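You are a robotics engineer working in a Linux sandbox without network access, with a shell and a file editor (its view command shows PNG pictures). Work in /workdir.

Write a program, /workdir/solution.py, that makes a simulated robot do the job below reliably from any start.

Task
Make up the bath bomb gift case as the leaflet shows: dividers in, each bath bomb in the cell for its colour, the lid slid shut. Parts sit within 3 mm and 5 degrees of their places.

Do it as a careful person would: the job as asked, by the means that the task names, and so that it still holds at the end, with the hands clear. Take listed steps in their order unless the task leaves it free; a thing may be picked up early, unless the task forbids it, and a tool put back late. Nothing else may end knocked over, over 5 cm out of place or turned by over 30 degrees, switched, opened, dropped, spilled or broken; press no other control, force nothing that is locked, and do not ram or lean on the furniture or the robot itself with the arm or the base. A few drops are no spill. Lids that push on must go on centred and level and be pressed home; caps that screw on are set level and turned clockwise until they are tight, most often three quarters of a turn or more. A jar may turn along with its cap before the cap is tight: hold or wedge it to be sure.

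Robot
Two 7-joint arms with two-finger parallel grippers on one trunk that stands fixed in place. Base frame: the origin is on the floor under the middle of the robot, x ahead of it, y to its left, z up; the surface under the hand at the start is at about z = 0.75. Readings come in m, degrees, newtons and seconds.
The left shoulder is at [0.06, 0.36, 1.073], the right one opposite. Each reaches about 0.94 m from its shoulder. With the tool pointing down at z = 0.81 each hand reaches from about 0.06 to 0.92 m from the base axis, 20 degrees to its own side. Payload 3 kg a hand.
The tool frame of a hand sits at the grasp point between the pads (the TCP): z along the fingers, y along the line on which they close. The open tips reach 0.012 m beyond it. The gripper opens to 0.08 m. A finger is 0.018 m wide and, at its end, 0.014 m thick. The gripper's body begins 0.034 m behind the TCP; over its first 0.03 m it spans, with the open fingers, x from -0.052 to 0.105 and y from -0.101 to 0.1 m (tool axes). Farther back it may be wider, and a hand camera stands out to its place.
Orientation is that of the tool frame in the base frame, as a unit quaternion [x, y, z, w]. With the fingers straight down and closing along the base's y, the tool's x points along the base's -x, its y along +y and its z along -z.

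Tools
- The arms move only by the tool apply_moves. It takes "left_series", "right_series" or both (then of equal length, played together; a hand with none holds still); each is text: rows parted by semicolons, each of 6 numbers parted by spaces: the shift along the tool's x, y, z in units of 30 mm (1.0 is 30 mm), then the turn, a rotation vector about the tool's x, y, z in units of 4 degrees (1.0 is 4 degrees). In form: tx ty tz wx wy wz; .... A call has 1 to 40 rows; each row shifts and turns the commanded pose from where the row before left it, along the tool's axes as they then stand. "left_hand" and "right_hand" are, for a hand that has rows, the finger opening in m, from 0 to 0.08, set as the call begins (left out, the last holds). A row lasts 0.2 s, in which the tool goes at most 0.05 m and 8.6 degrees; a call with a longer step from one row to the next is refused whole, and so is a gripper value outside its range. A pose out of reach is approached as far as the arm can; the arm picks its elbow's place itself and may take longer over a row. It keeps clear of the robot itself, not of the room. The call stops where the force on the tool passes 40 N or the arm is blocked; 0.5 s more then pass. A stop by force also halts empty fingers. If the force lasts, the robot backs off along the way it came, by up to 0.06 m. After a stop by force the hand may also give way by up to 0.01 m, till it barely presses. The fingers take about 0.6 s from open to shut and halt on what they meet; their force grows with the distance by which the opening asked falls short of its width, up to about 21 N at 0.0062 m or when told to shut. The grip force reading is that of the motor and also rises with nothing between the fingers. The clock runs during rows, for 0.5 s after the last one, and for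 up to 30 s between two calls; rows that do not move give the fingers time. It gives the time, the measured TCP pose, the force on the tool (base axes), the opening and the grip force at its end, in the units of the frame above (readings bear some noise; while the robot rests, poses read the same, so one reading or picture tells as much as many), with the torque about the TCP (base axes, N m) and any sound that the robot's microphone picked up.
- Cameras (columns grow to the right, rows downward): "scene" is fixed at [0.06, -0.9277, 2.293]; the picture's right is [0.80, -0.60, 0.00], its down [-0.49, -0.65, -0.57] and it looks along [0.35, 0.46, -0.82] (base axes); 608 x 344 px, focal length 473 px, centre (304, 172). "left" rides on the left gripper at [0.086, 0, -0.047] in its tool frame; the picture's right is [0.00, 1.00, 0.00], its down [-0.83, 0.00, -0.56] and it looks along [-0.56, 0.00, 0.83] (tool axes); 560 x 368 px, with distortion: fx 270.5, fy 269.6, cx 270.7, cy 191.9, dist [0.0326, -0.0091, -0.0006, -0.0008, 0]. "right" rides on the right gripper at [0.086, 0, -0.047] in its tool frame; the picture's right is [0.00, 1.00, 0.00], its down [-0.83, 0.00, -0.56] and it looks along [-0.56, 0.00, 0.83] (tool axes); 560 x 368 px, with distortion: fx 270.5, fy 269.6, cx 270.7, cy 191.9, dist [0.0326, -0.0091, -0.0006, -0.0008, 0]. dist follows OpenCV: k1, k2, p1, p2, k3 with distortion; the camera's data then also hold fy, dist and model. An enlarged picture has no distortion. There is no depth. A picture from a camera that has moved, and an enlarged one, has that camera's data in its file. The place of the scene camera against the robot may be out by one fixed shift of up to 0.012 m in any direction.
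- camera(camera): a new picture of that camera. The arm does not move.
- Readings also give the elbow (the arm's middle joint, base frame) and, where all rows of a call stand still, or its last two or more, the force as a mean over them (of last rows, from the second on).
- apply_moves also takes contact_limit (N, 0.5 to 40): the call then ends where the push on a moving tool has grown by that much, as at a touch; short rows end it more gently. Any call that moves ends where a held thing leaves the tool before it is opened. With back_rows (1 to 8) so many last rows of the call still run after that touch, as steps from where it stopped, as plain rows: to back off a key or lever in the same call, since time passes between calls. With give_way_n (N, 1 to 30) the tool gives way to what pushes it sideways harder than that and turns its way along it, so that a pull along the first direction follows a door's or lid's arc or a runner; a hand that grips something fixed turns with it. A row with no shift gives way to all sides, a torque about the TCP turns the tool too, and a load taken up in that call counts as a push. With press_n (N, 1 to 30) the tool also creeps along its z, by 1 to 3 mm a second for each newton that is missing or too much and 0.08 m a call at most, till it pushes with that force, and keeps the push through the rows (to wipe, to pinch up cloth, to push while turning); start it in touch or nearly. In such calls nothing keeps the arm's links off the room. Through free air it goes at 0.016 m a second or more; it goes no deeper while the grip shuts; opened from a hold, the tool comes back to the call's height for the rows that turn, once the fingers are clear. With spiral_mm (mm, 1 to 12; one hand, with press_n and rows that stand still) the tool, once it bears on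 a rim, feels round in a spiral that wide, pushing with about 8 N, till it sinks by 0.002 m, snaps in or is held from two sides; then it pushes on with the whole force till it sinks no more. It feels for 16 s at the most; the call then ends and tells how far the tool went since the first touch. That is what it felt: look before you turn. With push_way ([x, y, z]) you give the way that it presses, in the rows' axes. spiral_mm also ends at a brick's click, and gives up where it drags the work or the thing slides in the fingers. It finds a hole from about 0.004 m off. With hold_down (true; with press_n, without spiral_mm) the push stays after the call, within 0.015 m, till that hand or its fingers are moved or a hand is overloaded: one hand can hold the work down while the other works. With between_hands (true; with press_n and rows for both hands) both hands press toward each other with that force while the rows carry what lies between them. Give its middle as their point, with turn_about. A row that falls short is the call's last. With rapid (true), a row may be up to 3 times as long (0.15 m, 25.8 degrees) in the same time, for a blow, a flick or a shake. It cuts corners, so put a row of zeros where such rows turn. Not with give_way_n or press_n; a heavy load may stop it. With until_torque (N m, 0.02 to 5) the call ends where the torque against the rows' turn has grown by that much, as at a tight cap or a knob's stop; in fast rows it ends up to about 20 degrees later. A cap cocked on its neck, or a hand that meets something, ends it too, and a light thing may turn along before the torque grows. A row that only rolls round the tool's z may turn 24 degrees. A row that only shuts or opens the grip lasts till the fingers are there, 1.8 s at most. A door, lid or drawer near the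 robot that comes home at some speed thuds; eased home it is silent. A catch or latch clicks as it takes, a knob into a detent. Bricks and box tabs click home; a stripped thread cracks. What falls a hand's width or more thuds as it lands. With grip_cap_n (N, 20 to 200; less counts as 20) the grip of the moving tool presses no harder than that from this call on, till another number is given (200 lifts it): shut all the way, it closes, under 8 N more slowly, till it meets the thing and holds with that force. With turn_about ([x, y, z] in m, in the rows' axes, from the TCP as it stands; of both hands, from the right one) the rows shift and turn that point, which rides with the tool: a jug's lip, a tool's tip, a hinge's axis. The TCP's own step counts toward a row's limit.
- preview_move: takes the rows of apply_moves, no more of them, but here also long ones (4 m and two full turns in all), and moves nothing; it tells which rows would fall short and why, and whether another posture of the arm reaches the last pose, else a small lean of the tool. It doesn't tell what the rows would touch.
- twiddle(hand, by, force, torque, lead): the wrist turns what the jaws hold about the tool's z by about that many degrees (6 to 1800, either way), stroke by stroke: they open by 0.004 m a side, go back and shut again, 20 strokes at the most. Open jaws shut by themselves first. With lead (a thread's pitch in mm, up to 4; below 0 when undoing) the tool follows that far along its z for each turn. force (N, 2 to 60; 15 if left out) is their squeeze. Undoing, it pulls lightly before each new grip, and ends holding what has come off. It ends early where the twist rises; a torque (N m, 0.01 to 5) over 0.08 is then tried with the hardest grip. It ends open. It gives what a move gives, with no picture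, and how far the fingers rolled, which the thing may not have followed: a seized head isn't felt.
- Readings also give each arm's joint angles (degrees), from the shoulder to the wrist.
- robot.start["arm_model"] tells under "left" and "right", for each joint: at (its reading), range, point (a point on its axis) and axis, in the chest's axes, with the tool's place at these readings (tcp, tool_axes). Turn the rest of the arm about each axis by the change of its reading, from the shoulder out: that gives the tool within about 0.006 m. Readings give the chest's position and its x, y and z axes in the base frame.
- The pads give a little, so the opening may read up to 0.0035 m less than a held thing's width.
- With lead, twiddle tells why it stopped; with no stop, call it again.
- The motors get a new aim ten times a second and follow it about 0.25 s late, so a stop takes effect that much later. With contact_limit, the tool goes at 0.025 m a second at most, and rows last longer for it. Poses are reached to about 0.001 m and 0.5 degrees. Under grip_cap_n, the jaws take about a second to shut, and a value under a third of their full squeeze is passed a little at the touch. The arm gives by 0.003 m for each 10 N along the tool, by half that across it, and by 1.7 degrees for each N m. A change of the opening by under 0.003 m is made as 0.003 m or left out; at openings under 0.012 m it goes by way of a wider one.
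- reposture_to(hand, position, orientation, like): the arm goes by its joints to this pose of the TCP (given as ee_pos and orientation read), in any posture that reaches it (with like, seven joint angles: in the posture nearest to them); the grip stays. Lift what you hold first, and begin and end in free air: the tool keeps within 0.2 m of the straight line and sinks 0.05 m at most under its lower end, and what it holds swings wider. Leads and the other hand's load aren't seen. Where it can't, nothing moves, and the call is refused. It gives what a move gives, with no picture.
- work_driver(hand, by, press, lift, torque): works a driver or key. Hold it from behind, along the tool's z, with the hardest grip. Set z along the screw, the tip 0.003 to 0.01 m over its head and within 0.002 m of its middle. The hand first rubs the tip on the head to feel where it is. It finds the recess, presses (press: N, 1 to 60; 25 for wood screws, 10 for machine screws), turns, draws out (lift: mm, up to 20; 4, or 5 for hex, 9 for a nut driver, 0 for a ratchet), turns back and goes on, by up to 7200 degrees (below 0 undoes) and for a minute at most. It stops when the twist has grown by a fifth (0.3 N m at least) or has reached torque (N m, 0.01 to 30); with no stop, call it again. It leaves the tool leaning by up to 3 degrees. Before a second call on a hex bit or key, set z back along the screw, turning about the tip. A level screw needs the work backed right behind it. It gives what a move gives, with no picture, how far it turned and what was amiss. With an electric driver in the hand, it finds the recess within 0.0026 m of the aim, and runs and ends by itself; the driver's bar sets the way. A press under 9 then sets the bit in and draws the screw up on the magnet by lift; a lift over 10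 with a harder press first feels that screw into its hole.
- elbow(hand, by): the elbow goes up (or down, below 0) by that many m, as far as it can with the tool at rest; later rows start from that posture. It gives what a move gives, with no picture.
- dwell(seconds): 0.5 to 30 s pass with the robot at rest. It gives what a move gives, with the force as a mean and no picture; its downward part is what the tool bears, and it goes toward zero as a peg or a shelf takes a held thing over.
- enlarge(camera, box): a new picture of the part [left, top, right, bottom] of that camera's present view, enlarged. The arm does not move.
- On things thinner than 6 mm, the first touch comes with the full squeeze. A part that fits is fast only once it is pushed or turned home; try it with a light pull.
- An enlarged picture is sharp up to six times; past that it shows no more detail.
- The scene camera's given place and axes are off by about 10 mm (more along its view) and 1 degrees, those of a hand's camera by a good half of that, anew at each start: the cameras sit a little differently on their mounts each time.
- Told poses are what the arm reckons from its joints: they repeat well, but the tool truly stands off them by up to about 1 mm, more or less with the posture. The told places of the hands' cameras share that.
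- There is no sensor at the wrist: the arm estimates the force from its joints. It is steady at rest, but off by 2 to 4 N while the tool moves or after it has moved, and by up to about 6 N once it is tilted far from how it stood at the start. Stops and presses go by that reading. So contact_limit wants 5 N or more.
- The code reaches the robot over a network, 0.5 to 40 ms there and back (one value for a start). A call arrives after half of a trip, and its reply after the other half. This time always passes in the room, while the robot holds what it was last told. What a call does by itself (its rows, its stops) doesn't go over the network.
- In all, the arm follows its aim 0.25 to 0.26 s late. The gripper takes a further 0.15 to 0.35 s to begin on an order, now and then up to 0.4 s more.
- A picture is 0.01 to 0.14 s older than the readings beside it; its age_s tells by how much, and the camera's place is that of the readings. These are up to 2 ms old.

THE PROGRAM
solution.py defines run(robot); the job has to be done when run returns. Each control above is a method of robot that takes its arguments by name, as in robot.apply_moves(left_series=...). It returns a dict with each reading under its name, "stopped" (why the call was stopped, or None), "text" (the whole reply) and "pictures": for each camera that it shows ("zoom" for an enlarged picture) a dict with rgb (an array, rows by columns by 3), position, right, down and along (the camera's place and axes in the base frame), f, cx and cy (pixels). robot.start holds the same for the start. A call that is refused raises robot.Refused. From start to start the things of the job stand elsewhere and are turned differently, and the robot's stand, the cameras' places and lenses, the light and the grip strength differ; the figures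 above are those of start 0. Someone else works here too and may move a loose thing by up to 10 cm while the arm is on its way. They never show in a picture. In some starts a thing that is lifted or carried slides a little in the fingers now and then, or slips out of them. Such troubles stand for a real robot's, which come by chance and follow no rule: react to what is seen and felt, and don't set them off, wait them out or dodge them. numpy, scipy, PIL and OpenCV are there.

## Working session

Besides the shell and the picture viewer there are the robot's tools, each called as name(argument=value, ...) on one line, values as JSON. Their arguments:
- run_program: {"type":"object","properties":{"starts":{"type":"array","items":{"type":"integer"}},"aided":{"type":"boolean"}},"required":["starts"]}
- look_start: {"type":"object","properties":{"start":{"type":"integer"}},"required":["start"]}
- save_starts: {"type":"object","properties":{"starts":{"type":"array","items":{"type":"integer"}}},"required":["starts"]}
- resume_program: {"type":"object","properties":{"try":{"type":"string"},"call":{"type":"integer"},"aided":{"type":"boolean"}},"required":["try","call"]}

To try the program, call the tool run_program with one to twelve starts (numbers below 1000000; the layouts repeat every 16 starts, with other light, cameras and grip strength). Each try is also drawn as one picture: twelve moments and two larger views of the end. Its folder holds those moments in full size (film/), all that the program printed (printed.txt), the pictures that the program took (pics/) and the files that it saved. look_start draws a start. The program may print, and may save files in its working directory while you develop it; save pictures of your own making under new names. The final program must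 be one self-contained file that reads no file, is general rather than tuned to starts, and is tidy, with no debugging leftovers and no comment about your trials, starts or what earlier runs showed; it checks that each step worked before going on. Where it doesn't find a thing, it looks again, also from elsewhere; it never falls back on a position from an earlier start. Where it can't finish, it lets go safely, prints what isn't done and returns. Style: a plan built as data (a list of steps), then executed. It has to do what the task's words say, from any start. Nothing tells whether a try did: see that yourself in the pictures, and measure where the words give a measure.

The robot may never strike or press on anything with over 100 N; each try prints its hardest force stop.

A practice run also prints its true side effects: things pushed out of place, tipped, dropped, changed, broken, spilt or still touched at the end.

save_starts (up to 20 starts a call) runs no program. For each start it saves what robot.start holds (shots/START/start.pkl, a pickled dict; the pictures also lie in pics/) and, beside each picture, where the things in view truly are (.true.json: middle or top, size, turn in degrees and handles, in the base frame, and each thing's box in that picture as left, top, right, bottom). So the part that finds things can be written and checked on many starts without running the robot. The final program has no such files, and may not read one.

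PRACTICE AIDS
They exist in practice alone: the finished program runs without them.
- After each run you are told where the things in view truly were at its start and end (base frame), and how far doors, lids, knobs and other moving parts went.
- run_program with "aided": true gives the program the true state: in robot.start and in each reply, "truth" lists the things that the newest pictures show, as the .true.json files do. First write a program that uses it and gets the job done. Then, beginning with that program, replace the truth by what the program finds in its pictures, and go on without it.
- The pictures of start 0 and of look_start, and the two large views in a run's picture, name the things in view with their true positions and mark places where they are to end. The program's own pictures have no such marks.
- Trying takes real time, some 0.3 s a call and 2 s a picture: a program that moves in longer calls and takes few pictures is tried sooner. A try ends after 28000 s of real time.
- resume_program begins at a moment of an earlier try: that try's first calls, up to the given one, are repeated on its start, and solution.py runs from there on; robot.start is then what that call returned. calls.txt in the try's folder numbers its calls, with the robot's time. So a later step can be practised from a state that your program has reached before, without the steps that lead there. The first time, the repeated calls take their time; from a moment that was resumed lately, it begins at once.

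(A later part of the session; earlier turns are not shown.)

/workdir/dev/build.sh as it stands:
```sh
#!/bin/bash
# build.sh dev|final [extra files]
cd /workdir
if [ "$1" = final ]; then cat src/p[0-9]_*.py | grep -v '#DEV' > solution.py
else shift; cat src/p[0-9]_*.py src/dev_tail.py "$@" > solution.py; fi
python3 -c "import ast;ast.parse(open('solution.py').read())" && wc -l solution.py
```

```bash
cd /workdir; cat src/p1_vision.py; cat dev/ed.py; cat dev/lg.sh; ls runs | tail -30
```

```text
# ---------------------------------------------------------------- seeing

LEVEL = (30, 30, 1.0, 0.1, 0.1, 10)
FLAT = (30, 30, 0.05, 0.05, 0.05, 10)
FREE = (30, 30, 30, 3, 3, 10)


def hides(boxes, eye, points):
    """Which of the points lie behind one of the boxes, seen from the eye."""
    ray = (points - eye)[:, None] + 1e-9
    a, b = (boxes[:, 0] + 0.25 - eye) / ray, (boxes[:, 1] - 0.25 - eye) / ray
    enter, leave = np.minimum(a, b).max(2), np.maximum(a, b).min(2)
    return ((enter < leave) & (enter < 1) & (leave > 0)).any(1)


def sample(image, pixels):
    flat = pixels.reshape(len(pixels), -1, 2).astype(np.float32)
    values = cv2.remap(image, flat, None, cv2.INTER_CUBIC, borderMode=cv2.BORDER_REPLICATE)
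    return values.reshape(pixels.shape[:-1] + image.shape[2:])


def camera_pose(picture):
    pose = nudge(*1000 * np.asarray(picture["position"]))
    pose[:3, :3] = Rotation.from_matrix(np.c_[picture["right"], picture["down"], picture["along"]]).as_matrix()
    return pose


class View:
    """An undistorted picture from a hand's camera. arm.eye corrects the told place of the camera."""

    def __init__(self, picture, arm):
        self.arm = arm
        self.rgb = picture["rgb"]
        self.focal = picture["f"]
        self.centre = np.array([picture["cx"], picture["cy"]]) - 0.5
        self.size = np.array(self.rgb.shape[1::-1])
        self.told = camera_pose(picture)
        self.tool = self.told @ inv(arm.mount)
        self.tone = np.log(self.rgb.astype(np.float32) + 15)
        inner = arm.opening / 2
        fingers = [((-x, s * (inner - 2), -60), (x, s * (inner + width), z))
                   for s in BOTH for x, width, z in ((12, 20, 14), (16, 55, -6))]
        self.blockers = [(self.tool, np.sort(np.array(fingers), axis=1))]

    @property
    def camera(self):
        return self.told @ self.arm.eye

    def project(self, points):
        """The pixels of these points, and the pixels per mm there."""
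        local = carry(inv(self.camera), points)
        scale = self.focal / np.maximum(local[..., 2], 1.0)
        return local[..., :2] * scale[..., None] + self.centre, scale

    def shows(self, points, margin=3.0):
        pixels, _ = self.project(points)
        seen = ((pixels > margin) & (pixels < self.size - 1 - margin)).all(1)
        for pose, boxes in self.blockers:
            back = inv(pose)
            seen &= ~hides(boxes, carry(back, self.camera[:3, 3]), carry(back, points))
        return seen

    def edges(self, shape, pose, radius):
        """For the shape's points in view: their numbers, the edge found near each, its normal, the pixels
        per mm, and how far that edge is to be trusted (0 to 1)."""
        points = carry(pose, shape.points)
        pixels, scale = self.project(points)
        tangent = self.project(carry(pose, shape.points + shape.along))[0] - pixels
        lit = self.project(carry(pose, shape.points + shape.lit))[0] - pixels
        seen = self.shows(points) & (norm(tangent, axis=1) > 0.25 * scale * norm(shape.along, axis=1))
        seen &= ~hides(shape.boxes, carry(inv(pose), self.camera[:3, 3]), shape.points)
        which = np.flatnonzero(seen)
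        pixels, scale, tangent, lit = pixels[which], scale[which], tangent[which], lit[which]
        normal = np.c_[-tangent[:, 1], tangent[:, 0]] / norm(tangent, axis=1)[:, None]
        if not len(which):
            return which, pixels, normal, scale, np.zeros(0)
        blur = max(0.8, 0.2 * np.median(scale))
        image = cv2.GaussianBlur(self.tone, (0, 0), blur)
        step = np.maximum(radius * scale, 2.0) / 12
        across = np.arange(-13, 14)[:, None, None] * (step[:, None] * normal)[:, None, None]
        taps = pixels[:, None, None] + across + np.linspace(-0.5, 0.5, 7)[:, None] * tangent[:, None, None]
        half = 0.6 * normal[:, None, None]
        rise = (sample(image, taps + half) - sample(image, taps - half)).mean(2)
        slope = norm(rise, axis=2)
        grain = np.percentile(norm(image[::4, 1::4] - image[::4, :-1:4], axis=2), 30)
        trust = slope ** 2 / (slope ** 2 + (2 * grain + 0.015 / blur) ** 2)
        trust *= np.where((rise @ shape.tint) * (lit * normal).sum(1)[:, None] < 0, 0.4, 1.0)
        trust = trust[:, 1:-1] * (slope[:, 1:-1] >= slope[:, :-2]) * (slope[:, 1:-1] > slope[:, 2:])
        best, row = (trust * np.exp(-0.5 * (np.arange(-12, 13) / 12) ** 2)).argmax(1), np.arange(len(which))
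        a, b, c = slope[row, best], slope[row, best + 1], slope[row, best + 2]
        shift = (best - 12 + np.clip(0.5 * (a - c) / (a - 2 * b + c - 1e-9), -1, 1)) * step
        return which, pixels + shift[:, None] * normal, normal, scale, trust[row, best]


def solve(misses, x, play, tolerance, trust=1.0):
    """Robust least squares from x on; play is how far each number may stray from zero."""
    play = np.maximum(np.asarray(play, float), 1e-4)
    slopes = np.array([(misses(x + 0.01 * unit) - misses(x)) / 0.01 for unit in np.eye(len(x))])
    for _ in range(5):
        miss = misses(x)
        weighted = slopes * trust / (1 + (miss / tolerance) ** 2)
        x = x - np.linalg.solve(weighted @ slopes.T + np.diag(play ** -2), weighted @ miss + x / play ** 2)
    return x


def refine(view, shape, pose, play=LEVEL, radii=(2.5, 1.5, 1.0)):
    """Fit the shape's edges to the view. Gives the pose and the share of its edges that is borne out."""
    x = np.zeros(6)
    for radius in radii:
        which, hit, normal, scale, trust = view.edges(shape, pose @ nudge(*x), radius)
        if trust.sum() < 3:
            return pose, 0.0

        def misses(x):
            return ((view.project(carry(pose @ nudge(*x), shape.points[which]))[0] - hit) * normal).sum(1) / scale

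        x = solve(misses, x, play, radius / 4, trust)
    return pose @ nudge(*x), np.mean(trust * (abs(misses(x)) < np.maximum(0.6, 0.8 / scale)))


def search(view, shape, guess, reach, turn, rises, count):
    """The level poses near the guess at which the shape's outline best lies on the picture's edges."""
    cell = 1.0 if reach < 25 else 1.5
    span = int(reach / cell)
    rim = np.ceil(abs(shape.outline[:, :2, :2]).max((0, 1)) / cell).astype(int) + 10
    size = 2 * (span + rim) + 1
    lens = np.c_[np.eye(3)[:, :2] * view.focal, np.r_[view.centre, 1], np.zeros(3)] @ inv(view.camera)
    scale = view.project(guess[:3, 3])[1]
    image = cv2.GaussianBlur(view.tone @ shape.tint, (0, 0), max(0.5, 0.4 * scale * cell))
    peaks = []
    for rise in rises:
        for yaw in np.linspace(-turn, turn, 2 * int(np.ceil(turn)) + 1):
            base = nudge(*guess[:2, 3], guess[2, 3] + rise, rz=heading(guess) + yaw)
            score = np.zeros((2 * span + 1, 2 * span + 1), np.float32)
            for z in np.unique(shape.outline[:, 0, 2]):
                grid = np.array([[cell, 0, -cell * (size[0] // 2)], [0, cell, -cell * (size[1] // 2)],
                                 [0, 0, z], [0, 0, 1]])
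                flat = cv2.warpPerspective(image, lens @ base @ grid, tuple(size), borderMode=cv2.BORDER_REPLICATE,
                                           flags=cv2.INTER_LINEAR | cv2.WARP_INVERSE_MAP)
                slopes = (cv2.blur(cv2.Sobel(flat, cv2.CV_32F, 0, 1, ksize=1), (7, 1)),
                          cv2.blur(cv2.Sobel(flat, cv2.CV_32F, 1, 0, ksize=1), (1, 7)))
                slopes = [slope / (abs(slope) + 0.2) for slope in slopes]
                for a, b, lit in shape.outline[shape.outline[:, 0, 2] == z]:
                    axis = int(a[0] == b[0])
                    length = int((b[axis] - a[axis]) / cell) | 1
                    col, row = np.round((a + b)[:2] / 2 / cell).astype(int) + rim
                    summed = cv2.blur(slopes[axis], (1, length) if axis else (length, 1))
                    score += lit.sum() * length * summed[row:row + 2 * span + 1, col:col + 2 * span + 1]
            for _ in range(count):
                _, top, _, (col, row) = cv2.minMaxLoc(score)
                peaks.append((top, base @ nudge((col - span) * cell, (row - span) * cell)))
                cv2.circle(score, (col, row), 3, -1e6, -1)
    best = []
    for _, pose in sorted(peaks, key=lambda peak: -peak[0]):
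        if len(best) < count and all(norm(other[:3, 3] - pose[:3, 3]) > 2.9 for other in best):
            best.append(pose)
    return best


def locate(view, shape, guess, reach, turn, play=LEVEL, rises=(0,), count=4):
    """Search, then fit. Gives the best pose and its share of edges borne out."""
    fits = [refine(view, shape, pose, play) for pose in search(view, shape, guess, reach, turn, rises, count)]
    return max(fits, key=lambda fit: fit[1])


def sweep(view, shape, poses, play, count=4):
    """Fit the shape from those of many poses at which it best lies on the picture's edges."""
    poses = np.array(poses)
    middle = poses[len(poses) // 2]
    facing = ~hides(shape.boxes, carry(inv(middle), view.camera[:3, 3]), shape.points)
    points, ends = (np.concatenate([carry(pose, part[facing]) for pose in poses])
                    for part in (shape.points, shape.points + shape.along))
    pixels, scale = view.project(points)
    tangent = view.project(ends)[0] - pixels
    reach = max(1.0, 0.5 * np.median(scale))
    across = reach * np.c_[-tangent[:, 1], tangent[:, 0]] / norm(tangent, axis=1)[:, None]
    image = cv2.GaussianBlur(view.tone, (0, 0), reach)
    a, b = (sample(image, (pixels + s * across).reshape(len(poses), -1, 2)) for s in BOTH)
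    slope, seen = norm(a - b, axis=2), view.shows(points).reshape(len(poses), -1)
    score = (seen * slope / (slope + 0.1)).sum(1) / (seen.sum(1) + 10)
    fits = []
    points = points.reshape(len(poses), -1, 3)
    for _ in range(count):
        best = score.argmax()
        fits.append(refine(view, shape, poses[best], play, (1.5, 1.0, 1.0)))
        score[norm(points - points[best], axis=2).max(1) < 2.5] = 0
    return max(fits, key=lambda fit: fit[1])


def fit_bomb(view, guesses, play=(10, 10, 5), radii=(3, 2, 1.5, 1), in_cell=False):
    """The middle of a bomb, as best fitted from one of these guesses, and the share of its contour borne out."""
    fits = [refine(view, bomb_shape(view.camera[:3, 3] - guess, in_cell), nudge(*guess), play + (0, 0, 0), radii)
            for guess in guesses]
    pose, support = max(fits, key=lambda fit: fit[1])
    return pose[:3, 3], support


def bombs_in(view, height=TABLE + 27):
    """The colour and middle of each bomb in the picture that lies at about this height."""
    rays = np.dstack(np.meshgrid(*map(np.arange, view.size))) - view.centre
    rays = np.dstack([rays / view.focal, np.ones(rays.shape[:2])]) @ view.camera[:3, :3].T
    depth = (height - view.camera[2, 3]) / np.minimum(rays[..., 2], -0.1)
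    balanced = (view.rgb * view.arm.balance / 255).astype(np.float32)
    scale = view.focal / np.median(depth)
    soft = cv2.GaussianBlur(balanced, (0, 0), 1.3 * scale)
    speck = np.ones((int(7 * scale) | 1,) * 2, np.uint8)
    hue, saturation, value = cv2.split(cv2.cvtColor(soft, cv2.COLOR_RGB2HSV))
    bombs = []
    for colour, (middle, spread, least) in COLOURS.items():
        mask = (abs((hue - middle + 180) % 360 - 180) < spread) & (saturation > least) & (value > 0.1)
        mask = cv2.morphologyEx(mask.astype(np.uint8), cv2.MORPH_CLOSE, speck)
        inside = cv2.distanceTransform(mask, cv2.DIST_L2, 5) * depth / view.focal
        while inside.max() > 0.55 * BOMB_RADIUS:
            col, row = cv2.minMaxLoc(inside)[3]
            cv2.circle(inside, (col, row), int(1.2 * BOMB_RADIUS * view.focal / depth[row, col]), 0, -1)
            guess = view.camera[:3, 3] + rays[row, col] * depth[row, col]
            centre, support = fit_bomb(view, [guess], radii=(5, 3, 2, 1.5))
            ring = bomb_shape(view.camera[:3, 3] - centre).points
            within, around = (sample(mask, view.project(centre + k * ring)[0]).mean() for k in (0.75, 1.25))
            if support + within - around > 1.1 and all(norm(centre - other) > 30 for _, other in bombs):
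                bombs.append((colour, centre))
    return bombs


def balance(views, case):
    """Gains that give the inside of the empty case its true colour."""
    mouth = carry(case, [(x, y, RIM) for x in range(-84, 85, 4) for y in range(-96, 97, 4)])
    gains = WOOD / np.mean([sample(view.rgb, view.project(mouth)[0]) for view in views], axis=(0, 1))
    return gains / gains[1]

def sub(f,a,b):
    s=open(f).read(); assert s.count(a)==1,(f,a,s.count(a)); open(f,'w').write(s.replace(a,b))
def between(f,a,b,new):
    s=open(f).read(); i=s.index(a); j=s.index(b,i) if b else len(s); open(f,'w').write(s[:i]+new+s[j:])
p0,p1,p2,p3,p4=['/workdir/src/'+n for n in ('p0_base.py','p1_vision.py','p2_arm.py','p3_job.py','p4_plan.py')]
#!/bin/bash
# lg.sh run-glob [from-pattern]
for r in /workdir/runs/$1; do echo "## $r"; sed -n "/${2:-=====}/,\$p" $r/log.txt | grep -v -e '^      align' | grep -v -P '^   mv(?!.*STOP)' | sed 's/  */ /g' | cut -c1-${W:-170}; done
027_start24
027_start26
027_start29
027_start34
028_start57
028_start58
028_start59
028_start60
028_start61
028_start62
028_start63
028_start64
028_start65
028_start66
028_start67
028_start68
029_start58
030_start50
030_start58
030_start65
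030_start69
030_start70
030_start71
030_start72
030_start73
030_start74
030_start78
030_start79
030_start80
031_start71
```

```bash
cd /workdir; W=170 dev/lg.sh '030_*74' 'slide the lid' | head -70; echo; W=170 dev/lg.sh '030_*71' 'fit the near long' | head -60
```

```text
## /workdir/runs/030_start74
===== slide the lid shut
lid [624.98 167.63 771.5 ] yaw 0.13 sup 0.98 #082
 TRUTH in hand sliding lid [1.0, -94.0, 7.0] 0
see_case [687.44 -96.63 750.26] yaw -0.11 sup 0.94 #083
lid held [ 0.08 0.37 -0.14 0.05 -0.21 -0.01] [687.83 100.7 831.92] yaw 0.12 sup 0.94 #084
see_case [687.45 -96.43 750.01] yaw -0.09 sup 0.94 #085
lid held [-0.14 -0.43 -1.79 -0.23 -0.17 -0.03] [687.06 100.68 815.67] yaw -0.37 sup 0.94 #086
see_case [687.44 -96.48 750.11] yaw -0.09 sup 0.94 #087
lid held [ 0.16 0.16 1.4 -0.3 0.15 0.06] [687.85 79.96 803.74] yaw 0.03 sup 0.95 #088
front edge 76.1 53.3
see_case [686.99 -98.16 750.09] yaw -0.08 sup 0.86 #089
lid shut [ 0.47 -0.4 -0.48 0.06 0.17 0.01] [687.41 -97.02 802.61] yaw -0.06 sup 0.96 #090
===== push the tray back
tray [774.8 167.42 750. ] yaw 0.24 sup 0.98 #091
tray [774.68 167.1 749.98] yaw 0.33 sup 0.76 #092
===== let go
===== take the hands clear
END wooden gift case [ 0. 0. 31.] -90.0 0
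END long divider [-28. 0. 21.] -90.0 0
END short divider [ 0. 31. 21.] 0.0 0
END long divider [28. -1. 21.] -90.0 0
END short divider [ 0. -32. 21.] 0.0 0
END pink bath bomb [58. -3. 27.] -58.0 4
END pink bath bomb [-55. 60. 27.] -58.0 3
END yellow bath bomb [-56. -2. 27.] -89.0 2
END blue bath bomb [ 0. -2. 27.] -119.0 3
END yellow bath bomb [ 1. 60. 27.] -89.0 3
END pink bath bomb [ 0. -64. 27.] -154.0 3
END blue bath bomb [58. 61. 27.] -63.0 4
END blue bath bomb [-57. -64. 27.] -89.0 3
END yellow bath bomb [ 57. -65. 27.] 169.0 6
END sliding lid [ 0. 1. 63.] -90.0 0
END white kit tray [ 28. -249. 9.] -89.0 0
end

## /workdir/runs/030_start71
===== fit the near long divider
divider [ 3.1 -2.3 -0. -0. 0. -0. ] [735.23 352.49 785.98] yaw 3.58 sup 0.82 #021
held [ 0.26 -0.18 -0.09 -0.12 0. -0.04] [735.54 352.5 903.54] yaw 3.53 sup 0.81 #022
see_case [653.4 72.27 749.79] yaw 0.15 sup 0.99 #023
see_case [653.55 72.32 750.1 ] yaw 0.20 sup 0.99 #024
 mv l t=130.2 n=10 [626.3 93.3 792.8] yaw -89.7 F [-0.2, -0.1, -1.0] open 3.6 38.6 STOP stopped in row 9 (left hand): the force on the tool changed by as much as was aske
STUCK the divider met something on its way down
===== fit the near long divider
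 TRUTH in hand long divider [-21.0, -0.0, -0.0] 4
 mv l t=144.3 n=14 [735.2 373. 830.9] yaw -86.4 F [-1.7, 1.1, 0.8] open 3.6 39.2 STOP stopped in row 3 (left hand): the force on the tool changed by as much as was asked;
find_case [ 616.75 -157.78 748.19] yaw 0.73 sup 0.46 #025
find_case [ 627.93 -174.47 748.65] yaw 0.12 sup 0.49 #026
find_case [629.97 46.16 753.83] yaw -1.41 sup 0.35 #027
find_case [ 617.27 -157.16 746.65] yaw -0.04 sup 0.44 #028
STUCK the case was not found
===== fit the near long divider
find_case [ 615.77 -183.96 750.39] yaw 0.24 sup 0.41 #029
find_case [ 628.27 -174.9 748.34] yaw 0.11 sup 0.46 #030
find_case [634.61 45.12 752.57] yaw -1.04 sup 0.37 #031
find_case [ 616.45 -156.2 747.52] yaw -0.16 sup 0.44 #032
STUCK the case was not found
===== fit the near long divider
find_case [ 615.89 -170.42 749.98] yaw 0.39 sup 0.43 #033
find_case [ 627.88 -174.59 748.53] yaw 0.17 sup 0.49 #034
find_case [631.02 46.56 754.12] yaw -0.35 sup 0.36 #035
find_case [ 618.37 -158.18 745.76] yaw 0.32 sup 0.49 #036
STUCK the case was not found
===== fit the near long divider
find_case [ 616.19 -170.84 749.58] yaw 0.38 sup 0.44 #037
find_case [ 627.98 -174.22 748.57] yaw 0.22 sup 0.51 #038
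find_case [630.98 46.01 753.25] yaw -0.52 sup 0.35 #039
find_case [ 615.5 -154.89 748.08] yaw -0.35 sup 0.46 #040
STUCK the case was not found
===== let go
===== take the hands clear
END wooden gift case [ 0. 0. 69.] -87.0 3
END long divider [-27. 0.4 81. ] -86.0 5
END short divider [29.1 1.5 20. ] -87.0 7
END long divider [28.1 0.5 57. ] -87.0 3
END short divider [ 1.1 0.9 20. ] -87.0 6
END pink bath bomb [-210.2 -476.7 30. ] -90.0 0
END pink bath bomb [-213.7 -542.6 30. ] -90.0 0
END yellow bath bomb [-217.1 -608.5 30. ] -90.0 0
END blue bath bomb [-144.3 -480.1 30. ] -90.0 0
END yellow bath bomb [-147.8 -546. 30. ] -90.0 0
END pink bath bomb [-151.2 -611.9 30. ] -90.0 0
END blue bath bomb [ -78.4 -483.6 30. ] -90.0 0
END blue bath bomb [-112.7 -717.1 22. ] 100.0 0
END yellow bath bomb [ -85.3 -615.4 30. ] -90.0 0
END sliding lid [-173.1 2.1 32. ] -87.0 0
END grey kit tray [-112.2 -0.1 11. ] -87.0 0
end
```

```bash
cd /workdir; sed -n '/fit the near long/,/find_case/p' runs/030_start71/log.txt | cut -c1-200 | head -60; echo; sed -n '/fit the far long/,/fit the near long/p' runs/030_start71/log.txt | cut -c1-200 | tail -22; cat dev/x5.py; cat runs/031_start71/log.txt | cut -c1-160 | head -30
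```

```text
===== fit the near long divider
   mv l t=106.8 n=10 [679.7 388.6 855.9] yaw -86.5 F [0.2, 1.1, -0.8] open 11.1 0.1  
divider [ 3.1 -2.3 -0.  -0.   0.  -0. ] [735.23 352.49 785.98] yaw 3.58 sup 0.82  #021
   mv l t=108.5 n=5 [734.  373.1 802.3] yaw -86.4 F [-0.5, 1.6, 0.9] open 11.1 0.0  
      align [ 0.2   0.19  0.44 -0.13 -0.12 -0.02]
   mv l t=110.8 n=9 [733.8 373.5 771.8] yaw -86.4 F [-0.6, 2.3, 0.4] open 11.1 0.1  
   mv l t=112.8 n=5 [733.9 373.4 771.8] yaw -86.4 F [-0.4, 2.1, 0.4] open 3.6 38.9  
   mv l t=115.5 n=11 [734.  373.5 889.7] yaw -86.4 F [-1.0, 1.5, -0.7] open 3.6 38.9  
held [ 0.26 -0.18 -0.09 -0.12  0.   -0.04] [735.54 352.5  903.54] yaw 3.53 sup 0.81  #022
   mv l t=118.9 n=14 [626.2  93.6 888.8] yaw -89.7 F [-0.2, 2.1, -0.4] open 3.6 39.5  
see_case [653.4   72.27 749.79] yaw 0.15 sup 0.99  #023
   mv l t=120.3 n=4 [624.   93.6 836.5] yaw -90.0 F [-0.7, 0.9, 0.2] open 3.6 39.6  
see_case [653.55  72.32 750.1 ] yaw 0.20 sup 0.99  #024
      align [-0.46  0.92 -0.3  -0.03  0.05 -0.27]
   mv l t=122.0 n=5 [625.3  93.6 836.8] yaw -90.0 F [-0.9, -0.6, -0.5] open 3.6 38.7  
      align [-0.18 -0.15 -0.32 -0.04  0.03 -0.29]
   mv l t=124.8 n=11 [625.1  93.7 807.8] yaw -90.0 F [-0.6, -0.5, 2.2] open 3.6 39.2  
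      align [-0.47  0.13 -0.52 -0.06  0.03 -0.27]
   mv l t=126.3 n=5 [625.3  93.8 807.8] yaw -89.5 F [0.1, 0.1, 1.7] open 3.6 39.0  
      align [-0.69 -0.06 -0.36 -0.05  0.01  0.26]
   mv l t=127.8 n=5 [625.3  93.8 807.5] yaw -89.7 F [-0.4, 0.8, 2.1] open 3.6 39.3  
      align [-0.58 -0.06 -0.64 -0.07  0.02  0.06]
   mv l t=130.2 n=10 [626.3  93.3 792.8] yaw -89.7 F [-0.2, -0.1, -1.0] open 3.6 38.6 STOP stopped in row 9 (left hand): the force on the tool changed by as much as was asked; the c 
STUCK the divider met something on its way down
===== fit the near long divider
   mv l t=132.9 n=11 [624.8  92.3 890.5] yaw -89.8 F [-1.2, 1.7, -2.8] open 3.6 38.9  
   mv l t=136.9 n=17 [735.  372.7 832.6] yaw -86.6 F [1.1, 1.8, 2.3] open 3.6 39.1  
      TRUTH in hand long divider [-21.0, -0.0, -0.0] 4
      align [ 0.24 -0.77  1.19  0.28  0.29 -0.13]
   mv l t=138.4 n=5 [734.  373.2 832.8] yaw -86.2 F [-1.4, 0.7, 1.9] open 3.6 39.1  
      align [-0.49  0.26  1.19  0.4   0.15  0.23]
   mv l t=140.0 n=5 [733.9 373.1 832.7] yaw -86.4 F [-1.2, 0.4, 1.3] open 3.6 38.6  
      align [-0.35  0.3   0.96  0.08  0.27  0.05]
   mv l t=141.5 n=5 [733.9 373.  832.6] yaw -86.4 F [-1.4, 0.4, 1.9] open 3.6 38.9  
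      align [-0.32  0.29  0.93  0.1   0.31  0.05]
   mv l t=143.1 n=5 [734.  372.9 832.5] yaw -86.4 F [-1.7, 1.2, 3.4] open 3.6 39.0  
      align [-0.19  0.2   0.87  0.09  0.34  0.05]
   mv l t=144.3 n=14 [735.2 373.  830.9] yaw -86.4 F [-1.7, 1.1, 0.8] open 3.6 39.2 STOP stopped in row 3 (left hand): the force on the tool changed by as much as was asked; the c 
   mv l t=146.4 n=4 [735.  372.9 831.1] yaw -86.4 F [-1.7, 0.5, 0.4] open 11.6 0.0  
   mv l t=147.7 n=4 [734.9 373.2 869.9] yaw -86.4 F [0.5, -0.7, 0.6] open 11.6 0.0  
   mv l t=151.1 n=14 [ 499.1  101.1 1121.3] yaw -0.1 F [-0.4, 0.8, 1.1] open 79.7 0.1  
find_case [ 616.75 -157.78  748.19] yaw 0.73 sup 0.46  #025
===== fit the near long divider
   mv l t=160.4 n=4 [ 500.5  100.1 1119.8] yaw -0.1 F [-1.6, 0.8, 0.7] open 79.7 0.0  
find_case [ 615.77 -183.96  750.39] yaw 0.24 sup 0.41  #029
===== fit the near long divider
   mv l t=169.7 n=4 [ 500.6   99.7 1119.4] yaw -0.0 F [-1.7, 1.6, 1.2] open 79.7 0.1  
find_case [ 615.89 -170.42  749.98] yaw 0.39 sup 0.43  #033
===== fit the near long divider
   mv l t=179.1 n=4 [ 500.4  100.4 1120.4] yaw -0.1 F [-0.2, 0.2, 0.6] open 79.7 0.0  
find_case [ 616.19 -170.84  749.58] yaw 0.38 sup 0.44  #037

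      align [-0.01 -0.15  0.29 -0.13  0.02  0.24]
   mv l t=86.5 n=5 [682.2  92.8 808.7] yaw -90.0 F [-0.9, 1.0, 1.2] open 3.6 39.5  
      align [-0.13 -0.15  0.26 -0.09  0.   -0.11]
   mv l t=88.0 n=5 [681.8  92.6 808.4] yaw -89.8 F [-0.7, 0.7, 1.7] open 3.6 39.0  
      align [ 0.27  0.06  0.06 -0.1   0.    0.08]
   mv l t=89.6 n=5 [681.9  92.6 808.8] yaw -89.8 F [-0.5, 1.3, 1.5] open 3.6 39.3  
      align [ 0.26  0.04  0.44 -0.1  -0.01  0.09]
   mv l t=91.1 n=5 [682.   92.8 808.7] yaw -89.7 F [-0.2, 2.1, 1.1] open 3.6 39.0  
      align [ 0.15 -0.15  0.31 -0.07 -0.03  0.14]
   mv l t=92.7 n=5 [682.1  92.9 808.6] yaw -89.8 F [-0.5, 2.0, 0.5] open 3.6 38.9  
      align [-0.07 -0.21  0.19 -0.08 -0.05 -0.08]
   mv l t=94.2 n=5 [681.8  92.8 808.7] yaw -89.8 F [0.0, 0.9, 0.2] open 3.6 39.3  
      align [ 0.01  0.18  0.36 -0.07 -0.07 -0.08]
   mv l t=95.8 n=5 [681.8  93.  808.8] yaw -89.8 F [-0.9, 1.2, 0.6] open 3.6 39.2  
      align [-0.11  0.13  0.42 -0.02 -0.09 -0.08]
   mv l t=98.3 n=10 [682.   92.2 781.9] yaw -90.0 F [-1.1, 0.9, 0.9] open 3.6 39.6  
   mv l t=100.0 n=4 [682.   92.2 781.9] yaw -89.8 F [-1.2, 0.9, 1.1] open 11.6 0.1  
   mv l t=101.3 n=4 [681.8  92.6 821.9] yaw -90.0 F [-0.9, 0.1, -1.1] open 11.6 0.0  
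   mv l t=103.9 n=10 [662.3  91.  923.8] yaw -44.8 F [-0.4, 0.7, -0.9] open 0.0 30.1  
see_case [653.54  72.41 749.79] yaw 0.12 sup 0.89  #019
in case [1.  0.9] [681.95  72.46 787.72] yaw 0.14 sup 0.75  #020
===== fit the near long divider
def _rep(job, tag):
    a = job.left; r = a.robot.dwell(seconds=0.6); a.readings.update(r)
    p = a.robot.camera(camera="left"); T = p["truth"]
    g = lambda n: [(t["centre"], t["yaw"], t["tilt"]) for t in T if n in t["name"]]
    note("S", tag, a.pose[:3, 3].round(2), gap(down(*a.pose[:3, 3], -90), a.pose)[3:].round(2), r["left_wrist_force"], r["left_ft_torque"], g("case"), g("long"))
def _exp(job):
    a = job.left; _rep(job, "start")
    for k in range(8):
        ok = a.advance(3, pace=3.1); _rep(job, k)
        if a.readings["left_wrist_force"][2] > 25: break
    for k in range(8):
        ok = a.advance(-3, pace=3.1); _rep(job, -k)
PLAN = [("exp", _exp, ())]; LEAVING = []
TRIES = 1
===== exp
S start [625.6  93.8 807.5] [-0.    0.16 -0.32] [-0.5, 0.7, 2.2] [-0.05, 0.16, 0.06] [([0.653, 0.072, 0.781], -90.0, 0)] [([0.625, 0.073, 0.806], -90.0, 0), ([0
   mv l t=130.0 n=2 [625.7  93.9 805.2] yaw -89.7 F [-0.3, 1.3, 1.7] open 3.6 38.9  
S 0 [625.6  93.9 805. ] [-0.    0.16 -0.32] [-0.3, 1.3, 1.6] [-0.08, 0.08, 0.08] [([0.653, 0.072, 0.781], -90.0, 0)] [([0.625, 0.073, 0.803], -90.0, 0), ([0.682
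   mv l t=132.1 n=2 [625.4  93.8 802.4] yaw -89.7 F [-0.3, 1.6, 1.9] open 3.6 39.4  
S 1 [625.4  93.8 802.2] [-0.    0.16 -0.32] [-0.2, 1.5, 2.2] [-0.14, 0.11, 0.09] [([0.653, 0.072, 0.781], -90.0, 0)] [([0.625, 0.073, 0.8], -90.0, 0), ([0.682, 
   mv l t=134.1 n=2 [625.3  93.8 799. ] yaw -89.8 F [-1.7, 1.8, 1.6] open 3.6 39.0  
S 2 [625.3  93.8 799. ] [-0.    0.16 -0.16] [-1.6, 1.8, 1.5] [-0.25, 0.08, 0.05] [([0.653, 0.072, 0.781], -90.0, 0)] [([0.625, 0.073, 0.797], -90.0, 0), ([0.682
   mv l t=136.2 n=2 [625.1  93.7 795.4] yaw -89.7 F [-1.0, 1.4, 1.9] open 3.6 38.3  
S 3 [625.1  93.8 795.6] [-0.    0.16 -0.16] [-1.2, 1.4, 1.7] [-0.01, 0.14, 0.01] [([0.653, 0.072, 0.781], -90.0, 0)] [([0.625, 0.073, 0.794], -90.0, 0), ([0.682
   mv l t=138.3 n=2 [625.2  93.8 793.3] yaw -89.7 F [-1.6, 1.5, 1.8] open 3.6 39.2  
S 4 [625.2  93.7 793.4] [-0.    0.16 -0.16] [-1.5, 1.4, 1.7] [-0.11, 0.13, 0.01] [([0.653, 0.072, 0.781], -90.0, 0)] [([0.625, 0.073, 0.791], -90.0, 0), ([0.682
   mv l t=140.3 n=2 [625.3  93.5 789.6] yaw -89.7 F [-2.0, 1.3, 2.2] open 3.6 39.5  
S 5 [625.3  93.5 789.6] [-0.    0.16 -0.32] [-2.3, 1.2, 2.2] [-0.12, 0.05, -0.08] [([0.653, 0.072, 0.781], -90.0, 0)] [([0.625, 0.072, 0.788], -90.0, 0), ([0.68
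   mv l t=142.4 n=2 [625.2  93.5 787.1] yaw -89.7 F [-2.0, 1.6, 2.6] open 3.6 39.1  
S 6 [625.2  93.5 787.1] [-0.    0.16 -0.32] [-1.9, 1.4, 2.7] [-0.17, 0.02, 0.03] [([0.653, 0.072, 0.781], -90.0, 0)] [([0.625, 0.072, 0.785], -90.0, 0), ([0.682
   mv l t=144.5 n=2 [624.9  93.6 783.9] yaw -89.7 F [-2.5, 1.5, 2.7] open 3.6 39.1  
S 7 [624.9  93.6 783.9] [-0.    0.16 -0.32] [-2.4, 1.4, 2.6] [-0.16, -0.14, 0.04] [([0.653, 0.072, 0.781], -90.0, 0)] [([0.625, 0.072, 0.782], -90.0, 0), ([0.68
   mv l t=146.5 n=2 [625.2  93.7 787. ] yaw -89.7 F [-1.0, 1.6, 0.5] open 3.6 39.6  
S 0 [625.2  93.7 787. ] [-0.    0.16 -0.32] [-0.9, 1.6, 0.5] [-0.04, -0.01, -0.16] [([0.653, 0.072, 0.781], -90.0, 0)] [([0.625, 0.072, 0.785], -90.0, 0), ([0.6
   mv l t=148.6 n=2 [625.3  93.6 789.2] yaw -89.7 F [-1.1, 1.8, 0.6] open 3.6 39.3  
S -1 [625.3  93.5 789.2] [-0.    0.16 -0.32] [-1.3, 1.8, 0.5] [-0.04, -0.09, -0.18] [([0.653, 0.072, 0.781], -90.0, 0)] [([0.625, 0.072, 0.787], -90.0, 0), ([0.
   mv l t=150.7 n=2 [625.3  93.5 792.8] yaw -89.7 F [-0.4, 1.8, -0.5] open 3.6 39.2  
S -2 [625.2  93.4 792.7] [-0.    0.16 -0.32] [-0.2, 1.5, -0.5] [-0.1, 0.18, -0.15] [([0.653, 0.072, 0.781], -90.0, 0)] [([0.625, 0.072, 0.791], -90.0, 0), ([0.6
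   mv l t=152.7 n=2 [625.3  93.4 796.3] yaw -89.7 F [-0.3, 1.9, -1.8] open 3.6 38.9  
S -3 [625.3  93.3 796.1] [-0.    0.16 -0.32] [-0.1, 1.8, -1.8] [-0.16, 0.14, -0.07] [([0.653, 0.072, 0.781], -90.0, 0)] [([0.625, 0.072, 0.794], -90.0, 0), ([0.
   mv l t=154.8 n=2 [625.3  93.6 798.7] yaw -89.7 F [-0.1, 2.2, -2.0] open 3.6 38.3  
S -4 [625.3  93.5 798.6] [-0.    0.16 -0.32] [0.0, 2.2, -2.1] [-0.11, 0.1, -0.08] [([0.653, 0.072, 0.781], -90.0, 0)] [([0.625, 0.072, 0.797], -90.0, 0), ([0.68
   mv l t=156.8 n=2 [625.   93.6 801.8] yaw -89.7 F [0.1, 1.9, -2.3] open 3.6 39.0  
S -5 [625.1  93.5 801.8] [-0.    0.16 -0.32] [0.1, 1.9, -2.2] [-0.19, 0.14, -0.02] [([0.653, 0.072, 0.781], -90.0, 0)] [([0.625, 0.072, 0.8], -90.0, 0), ([0.682
```

```bash
cd /workdir; sed -n '/slide the lid/,/push the tray/p' runs/030_start74/log.txt | cut -c1-200; cat dev/t_lid3.py; python3 dev/t_lid3.py '030*'
```

```text
===== slide the lid shut
   mv r t=417.8 n=14 [ 449.2 -429.6 1079.4] yaw 0.2 F [0.1, 0.7, 0.7] open 80.0 0.1  
   mv l t=420.7 n=11 [591.7 166.2 945.3] yaw 0.2 F [3.8, 2.5, -1.0] open 80.0 0.1  
lid [624.98 167.63 771.5 ] yaw 0.13 sup 0.98  #082
   mv l t=422.8 n=7 [625.6 262.2 814.1] yaw -0.0 F [2.9, 2.2, 0.1] open 28.4 0.1  
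   mv l t=424.5 n=2 [625.  262.2 788.8] yaw -0.0 F [3.1, 3.5, 1.1] open 28.4 0.0  
   mv l t=426.4 n=5 [625.  262.2 788.9] yaw -0.0 F [2.9, 2.9, 1.0] open 12.6 44.0  
   mv l t=428.3 n=7 [624.9 262.3 851. ] yaw -0.0 F [3.6, 1.3, -1.3] open 12.6 44.1  
   mv l t=430.5 n=8 [687.7 194.7 848.7] yaw -0.0 F [2.4, 1.9, -0.9] open 12.6 44.7  
   mv r t=434.0 n=15 [647.1 -27.3 989.8] yaw 44.5 F [1.4, 0.5, -0.4] open 80.0 0.0  
      TRUTH in hand sliding lid [1.0, -94.0, 7.0] 0
see_case [687.44 -96.63 750.26] yaw -0.11 sup 0.94  #083
lid held [ 0.08  0.37 -0.14  0.05 -0.21 -0.01] [687.83 100.7  831.92] yaw 0.12 sup 0.94  #084
   mv l t=436.0 n=3 [688.  195.3 835. ] yaw -0.5 F [4.0, 1.1, -2.2] open 12.6 44.0  
see_case [687.45 -96.43 750.01] yaw -0.09 sup 0.94  #085
lid held [-0.14 -0.43 -1.79 -0.23 -0.17 -0.03] [687.06 100.68 815.67] yaw -0.37 sup 0.94  #086
   mv l t=440.4 n=16 [687.9 194.8 821.7] yaw -0.1 F [3.4, 0.3, -0.7] open 12.6 44.0  
   mv l t=442.4 n=7 [688.  174.2 822.8] yaw -0.1 F [3.5, 0.7, -1.3] open 12.6 43.9  
see_case [687.44 -96.48 750.11] yaw -0.09 sup 0.94  #087
lid held [ 0.16  0.16  1.4  -0.3   0.15  0.06] [687.85  79.96 803.74] yaw 0.03 sup 0.95  #088
front edge 76.1 53.3
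   mv r t=446.6 n=15 [ 452.2 -431.6 1079. ] yaw 0.3 F [1.6, 0.7, -0.2] open 80.0 0.1  
   mv l t=454.4 n=7 [687.6  -3.4 822.6] yaw -0.1 F [3.2, 2.5, -7.5] open 12.6 44.6  
   mv l t=456.1 n=4 [687.7  -3.4 822.4] yaw -0.1 F [2.1, 2.0, -1.1] open 24.6 0.1  
   mv l t=457.4 n=4 [687.6  -3.8 862.4] yaw -0.1 F [1.7, 2.1, -0.4] open 24.6 0.1  
   mv l t=459.2 n=6 [653.9 -96.4 978.5] yaw -0.3 F [1.2, 0.9, 1.1] open 79.8 0.3  
see_case [686.99 -98.16 750.09] yaw -0.08 sup 0.86  #089
lid shut [ 0.47 -0.4  -0.48  0.06  0.17  0.01] [687.41 -97.02 802.61] yaw -0.06 sup 0.96  #090
===== push the tray back
import sys,re,glob,numpy as np
for run in sorted(glob.glob('/workdir/runs/'+sys.argv[1]+'')):
    L=open(run+'/log.txt').read()
    for seg in L.split('===== slide the lid shut')[1:]:
        held=re.findall(r'lid held \[([^\]]*)\]',seg)
        shut=re.findall(r'lid shut \[([^\]]*)\]',seg)
        if len(held)<3 or not shut: continue
        h=np.array([[float(x) for x in s.split()] for s in held[:2]]).sum(0)
        cs=[[float(x) for x in s.split()] for s in re.findall(r'see_case \[([^\]]*)\]',seg)]
        tail=seg[seg.rindex('front edge'):]
        mv=re.findall(r'mv l t=\S+ n=\d+ \[([^\]]*)\] yaw \S+ F (\[[^\]]*\])(.*)',tail)[0]
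        print(run[-11:],'held',h[:3].round(1),'shut y',shut[-1].split()[1],'tcp-case(right) %.1f'%(float(mv[0].split()[1])-cs[-2][1]),'tcp-case(left after) %.1f'%(float(mv[0].split()[1])-cs[-1][1]),'case r-l %.1f'%(cs[-2][1]-cs[-1][1]),mv[1],'STOP' in mv[2], re.findall('front edge.*',tail)[0])
030_start50 held [-0.4  2.2 -1.8] shut y -0.32 tcp-case(right) 93.4 tcp-case(left after) 95.0 case r-l 1.6 [-0.1, 2.0, -4.2] False front edge 75.1 52.0
030_start58 held [ 1.6  0.4 -1. ] shut y -0.46 tcp-case(right) 94.8 tcp-case(left after) 95.3 case r-l 0.5 [-0.2, 3.2, -3.1] False front edge 75.3 52.3
030_start65 held [ 0.1  1.7 -0.6] shut y -0.41 tcp-case(right) 94.2 tcp-case(left after) 95.0 case r-l 0.8 [-0.9, 3.7, -1.0] False front edge 75.4 52.3
030_start69 held [ 0.1  1.7 -0.9] shut y -0.36 tcp-case(right) 93.7 tcp-case(left after) 96.2 case r-l 2.5 [-1.2, 3.9, -0.6] False front edge 75.2 51.9
030_start70 held [-0.1  0.4 -1.1] shut y -0.48 tcp-case(right) 94.5 tcp-case(left after) 95.0 case r-l 0.4 [2.3, 3.8, -0.2] False front edge 74.7 52.9
030_start72 held [-1.   1.2 -0.7] shut y -0.64 tcp-case(right) 94.2 tcp-case(left after) 95.7 case r-l 1.5 [2.2, -1.0, -4.1] False front edge 75.3 52.9
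030_start73 held [ 0.4 -0.4 -0.6] shut y -0.28 tcp-case(right) 94.2 tcp-case(left after) 95.2 case r-l 1.0 [1.3, 4.2, -3.0] False front edge 75.8 52.0
030_start74 held [-0.1 -0.1 -1.9] shut y -0.4 tcp-case(right) 93.1 tcp-case(left after) 94.8 case r-l 1.7 [3.2, 2.5, -7.5] False front edge 76.1 53.3
030_start78 held [0.5 1.8 0.2] shut y -0.62 tcp-case(right) 94.5 tcp-case(left after) 95.5 case r-l 1.1 [0.5, -0.2, -1.0] False front edge 75.4 52.7
030_start79 held [-0.2  1.8 -0.7] shut y -0.45 tcp-case(right) 93.7 tcp-case(left after) 95.0 case r-l 1.3 [-2.0, 2.7, -3.6] False front edge 75.0 52.3
030_start80 held [0.1 2.9 0.1] shut y -0.41 tcp-case(right) 93.9 tcp-case(left after) 95.8 case r-l 1.9 [0.2, 3.3, 2.7] False front edge 75.1 52.0
```

```bash
cd /workdir; cat dev/resume.py; cat dev/x4.py; cat dev/dv.py | head -40
```

```text
"""resume.py RUN 'step name' [extra.py] -> builds solution.py that starts at this step; prints the call number"""
import sys,re,pickle,subprocess,numpy as np
run,step='/workdir/runs/'+sys.argv[1],sys.argv[2]
L=open(run+'/log.txt').read(); head=L[:L.index('===== '+step)]
t=float(re.findall(r't=([\d.]+)',head)[-1])
calls=[l.split() for l in open(run+'/calls.txt')]
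call=[int(c[0]) for c in calls if c[3]=='apply_moves' and abs(float(c[1])-t)<0.11][-1]
cal=pickle.load(open(run+'/cal.pkl','rb'))
n=re.findall(r'\n(?:see_case|find_case).*#(\d+)',head)[-1]; case=pickle.load(open(f'{run}/o{n}.pkl','rb'))['pose']
n=re.findall(r'\ntray.*#(\d+)',head); tray=pickle.load(open(f'{run}/o{n[-1]}.pkl','rb'))['pose'].tolist() if n else None
am=pickle.load(open('/workdir/shots/0/start.pkl','rb'))['arm_model']
open('/workdir/dev/xr.py','w').write(f'''
class _P:
    def __init__(s, r):
        s.r, s.start = r, dict(r.start)
        s.start["pictures"] = {{side: r.camera(camera=side)["pictures"][side] for side in ("left", "right")}}
        s.start.setdefault("arm_model", {{k: dict(point=[None, p]) for k, p in {[(k,list(map(float,am[k]['point'][1]))) for k in ('left','right')]}}})
    def __getattr__(s, k): return getattr(s.r, k)
_run, _init = run, Job.__init__
_first = [s[0] for s in PLAN].index({step!r})
def _resumed(self, robot):
    _init(self, robot)
    for arm, e, b in zip((self.left, self.right), {[e.tolist() for e in cal['eyes']]}, {[b.tolist() for b in cal['bal']]}):
        arm.eye, arm.balance, arm.calibrated = np.array(e), np.array(b), True
    self.case = self.case_home = np.array({case.tolist()})
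    self.tray = self.tray_home = np.array({tray})
    self.dividers = [(a[0], a[2]) for _, f, a in _DONE if f is Job.fit_divider]
Job.__init__ = _resumed
_DONE, PLAN = PLAN[:_first], [("find the tray", Job.find_tray, ())][:{int('-t' in sys.argv)}] + PLAN[_first:]
def run(robot): _run(_P(robot))
''')
subprocess.run(['/workdir/dev/build.sh','dev','dev/xr.py']+[a for a in sys.argv[3:] if a!='-t'],cwd='/workdir')
print('call',call)
def _measure(job, tag):
    view = job.see_cells()
    middles = [carry(job.case, (x * CELL_X, y * CELL_Y, FLOOR + BOMB_RADIUS)) for _, (x, y) in FILLING]
    around = np.array([(x, y, 0) for x in (-2.5, 0, 2.5) for y in (-4, 0, 4)])
    centres = [fit_bomb(view, middle + around, (10, 10, 0.1), in_cell=True)[0] for middle in middles]
    note("OFF", tag, job.right.readings["t"], job.case[:2, 3].round(1), (np.array(centres) - middles)[:, :2].round(1).tolist())
    return centres, middles
def _twice(job, tag):
    _measure(job, tag); job.right.robot.dwell(seconds=20)
    return _measure(job, tag + " +20")
def _shift(job, by):
    arm = job.use("left"); hold = down(-28, 99, LEDGE - 1)
    arm.travel(raised(job.case @ hold, 60), opening=22); arm.touch_down(job.case @ hold)
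    arm.take("wall", 5, 13); arm.move(nudge(x=by) @ job.case @ hold, pace=2); arm.release(); job.case = nudge(x=by) @ job.case
def _exp(job):
    c, m = _twice(job, "start")
    for k in (1, 5, 6):
        job.roll_bomb(c[k], m[k]); c, m = _twice(job, "rolled %d" % k)
    for by in (10, -20):
        _shift(job, by); c, m = _twice(job, "shifted %d" % by)
        for k in (1, 5):
            job.roll_bomb(c[k], m[k])
        c, m = _twice(job, "rolled")
PLAN = [("exp", _exp, ())]
TRIES = 1
import sys,glob,pickle,time,json
sys.path.insert(0,'/workdir/dev')
from mont import mont
for f in ('p0_base','p1_vision'): exec(open(f'/workdir/src/{f}.py').read())
np.set_printoptions(suppress=True,linewidth=200,precision=2)
class FakeArm:
    def __init__(s,opening=80): s.eye=np.eye(4); s.opening=opening; s.mount=nudge(86, 0, -47.5) @ nudge(ry=-34.2) @ nudge(rz=90)
RUNS=sorted(glob.glob('/workdir/runs/01[01]_start*'),key=lambda r:int(r.split('start')[1]))
def getview(run,name,arm): return View(pickle.load(open(f'{run}/{name}.pkl','rb'))['pic'],arm)
def truth(run,name):
    T=[t for t in pickle.load(open(run+'/truth.pkl','rb')).values() if name in t['name']]
    return sorted(T,key=lambda t:t['centre'][0])
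def tpose(t,z): return nudge(t['centre'][0]*1e3,t['centre'][1]*1e3,z,rz=t['yaw']+90)
def overlay(view,items,label='',S=1):
    im=cv2.resize(view.rgb[...,::-1].copy(),None,fx=S,fy=S,interpolation=cv2.INTER_CUBIC)
    for shape,pose in items:
        w,hit,n,sc,ok=view.edges(shape,pose,1.0)
        u=view.project(carry(pose,shape.points[w]))[0]
        good=(ok>0.5)&(norm(u-hit,axis=1)<np.maximum(0.6*sc,0.8))
        for p,g in zip(np.round((u+.5)*S-.5).astype(int),good):
            im[max(p[1],0):p[1]+1+(int(S>1)),max(p[0],0):p[0]+1+(int(S>1))]=(0,255,0) if g else (255,0,255)
    im=im[::-1,::-1].copy(); cv2.putText(im,label,(4,14),0,0.45,(0,255,255),1); return im
def oview(run,n):
    d=pickle.load(open(f'{run}/o{n:03d}.pkl','rb'))
    v=View.__new__(View); v.__dict__.update(d['view']); v.arm=FakeArm(); v.arm.eye=d['eye']; v.arm.balance=d.get('balance',np.ones(3)); v.tone=np.log(v.rgb.astype(np.float32)+15)
    return v,d['pose'],d['text']
def ortho(v,pose,f,us,vs):
    U,V=np.meshgrid(us,vs); P=carry(pose,f(U,V)); px=v.project(P)[0].astype(np.float32)
    return cv2.remap(v.rgb[...,::-1].copy(),px,None,cv2.INTER_CUBIC)
def pview(run,name,eye=None,balance=(1,1,1),opening=80):
    d=json.load(open(f'{run}/pics/{name}.json')); d['rgb']=cv2.imread(f'{run}/pics/{name}.png')[...,::-1].copy()
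    a=FakeArm(opening); a.balance=np.array(balance,float)
    if eye is not None: a.eye=eye
    return View(d,a)
```

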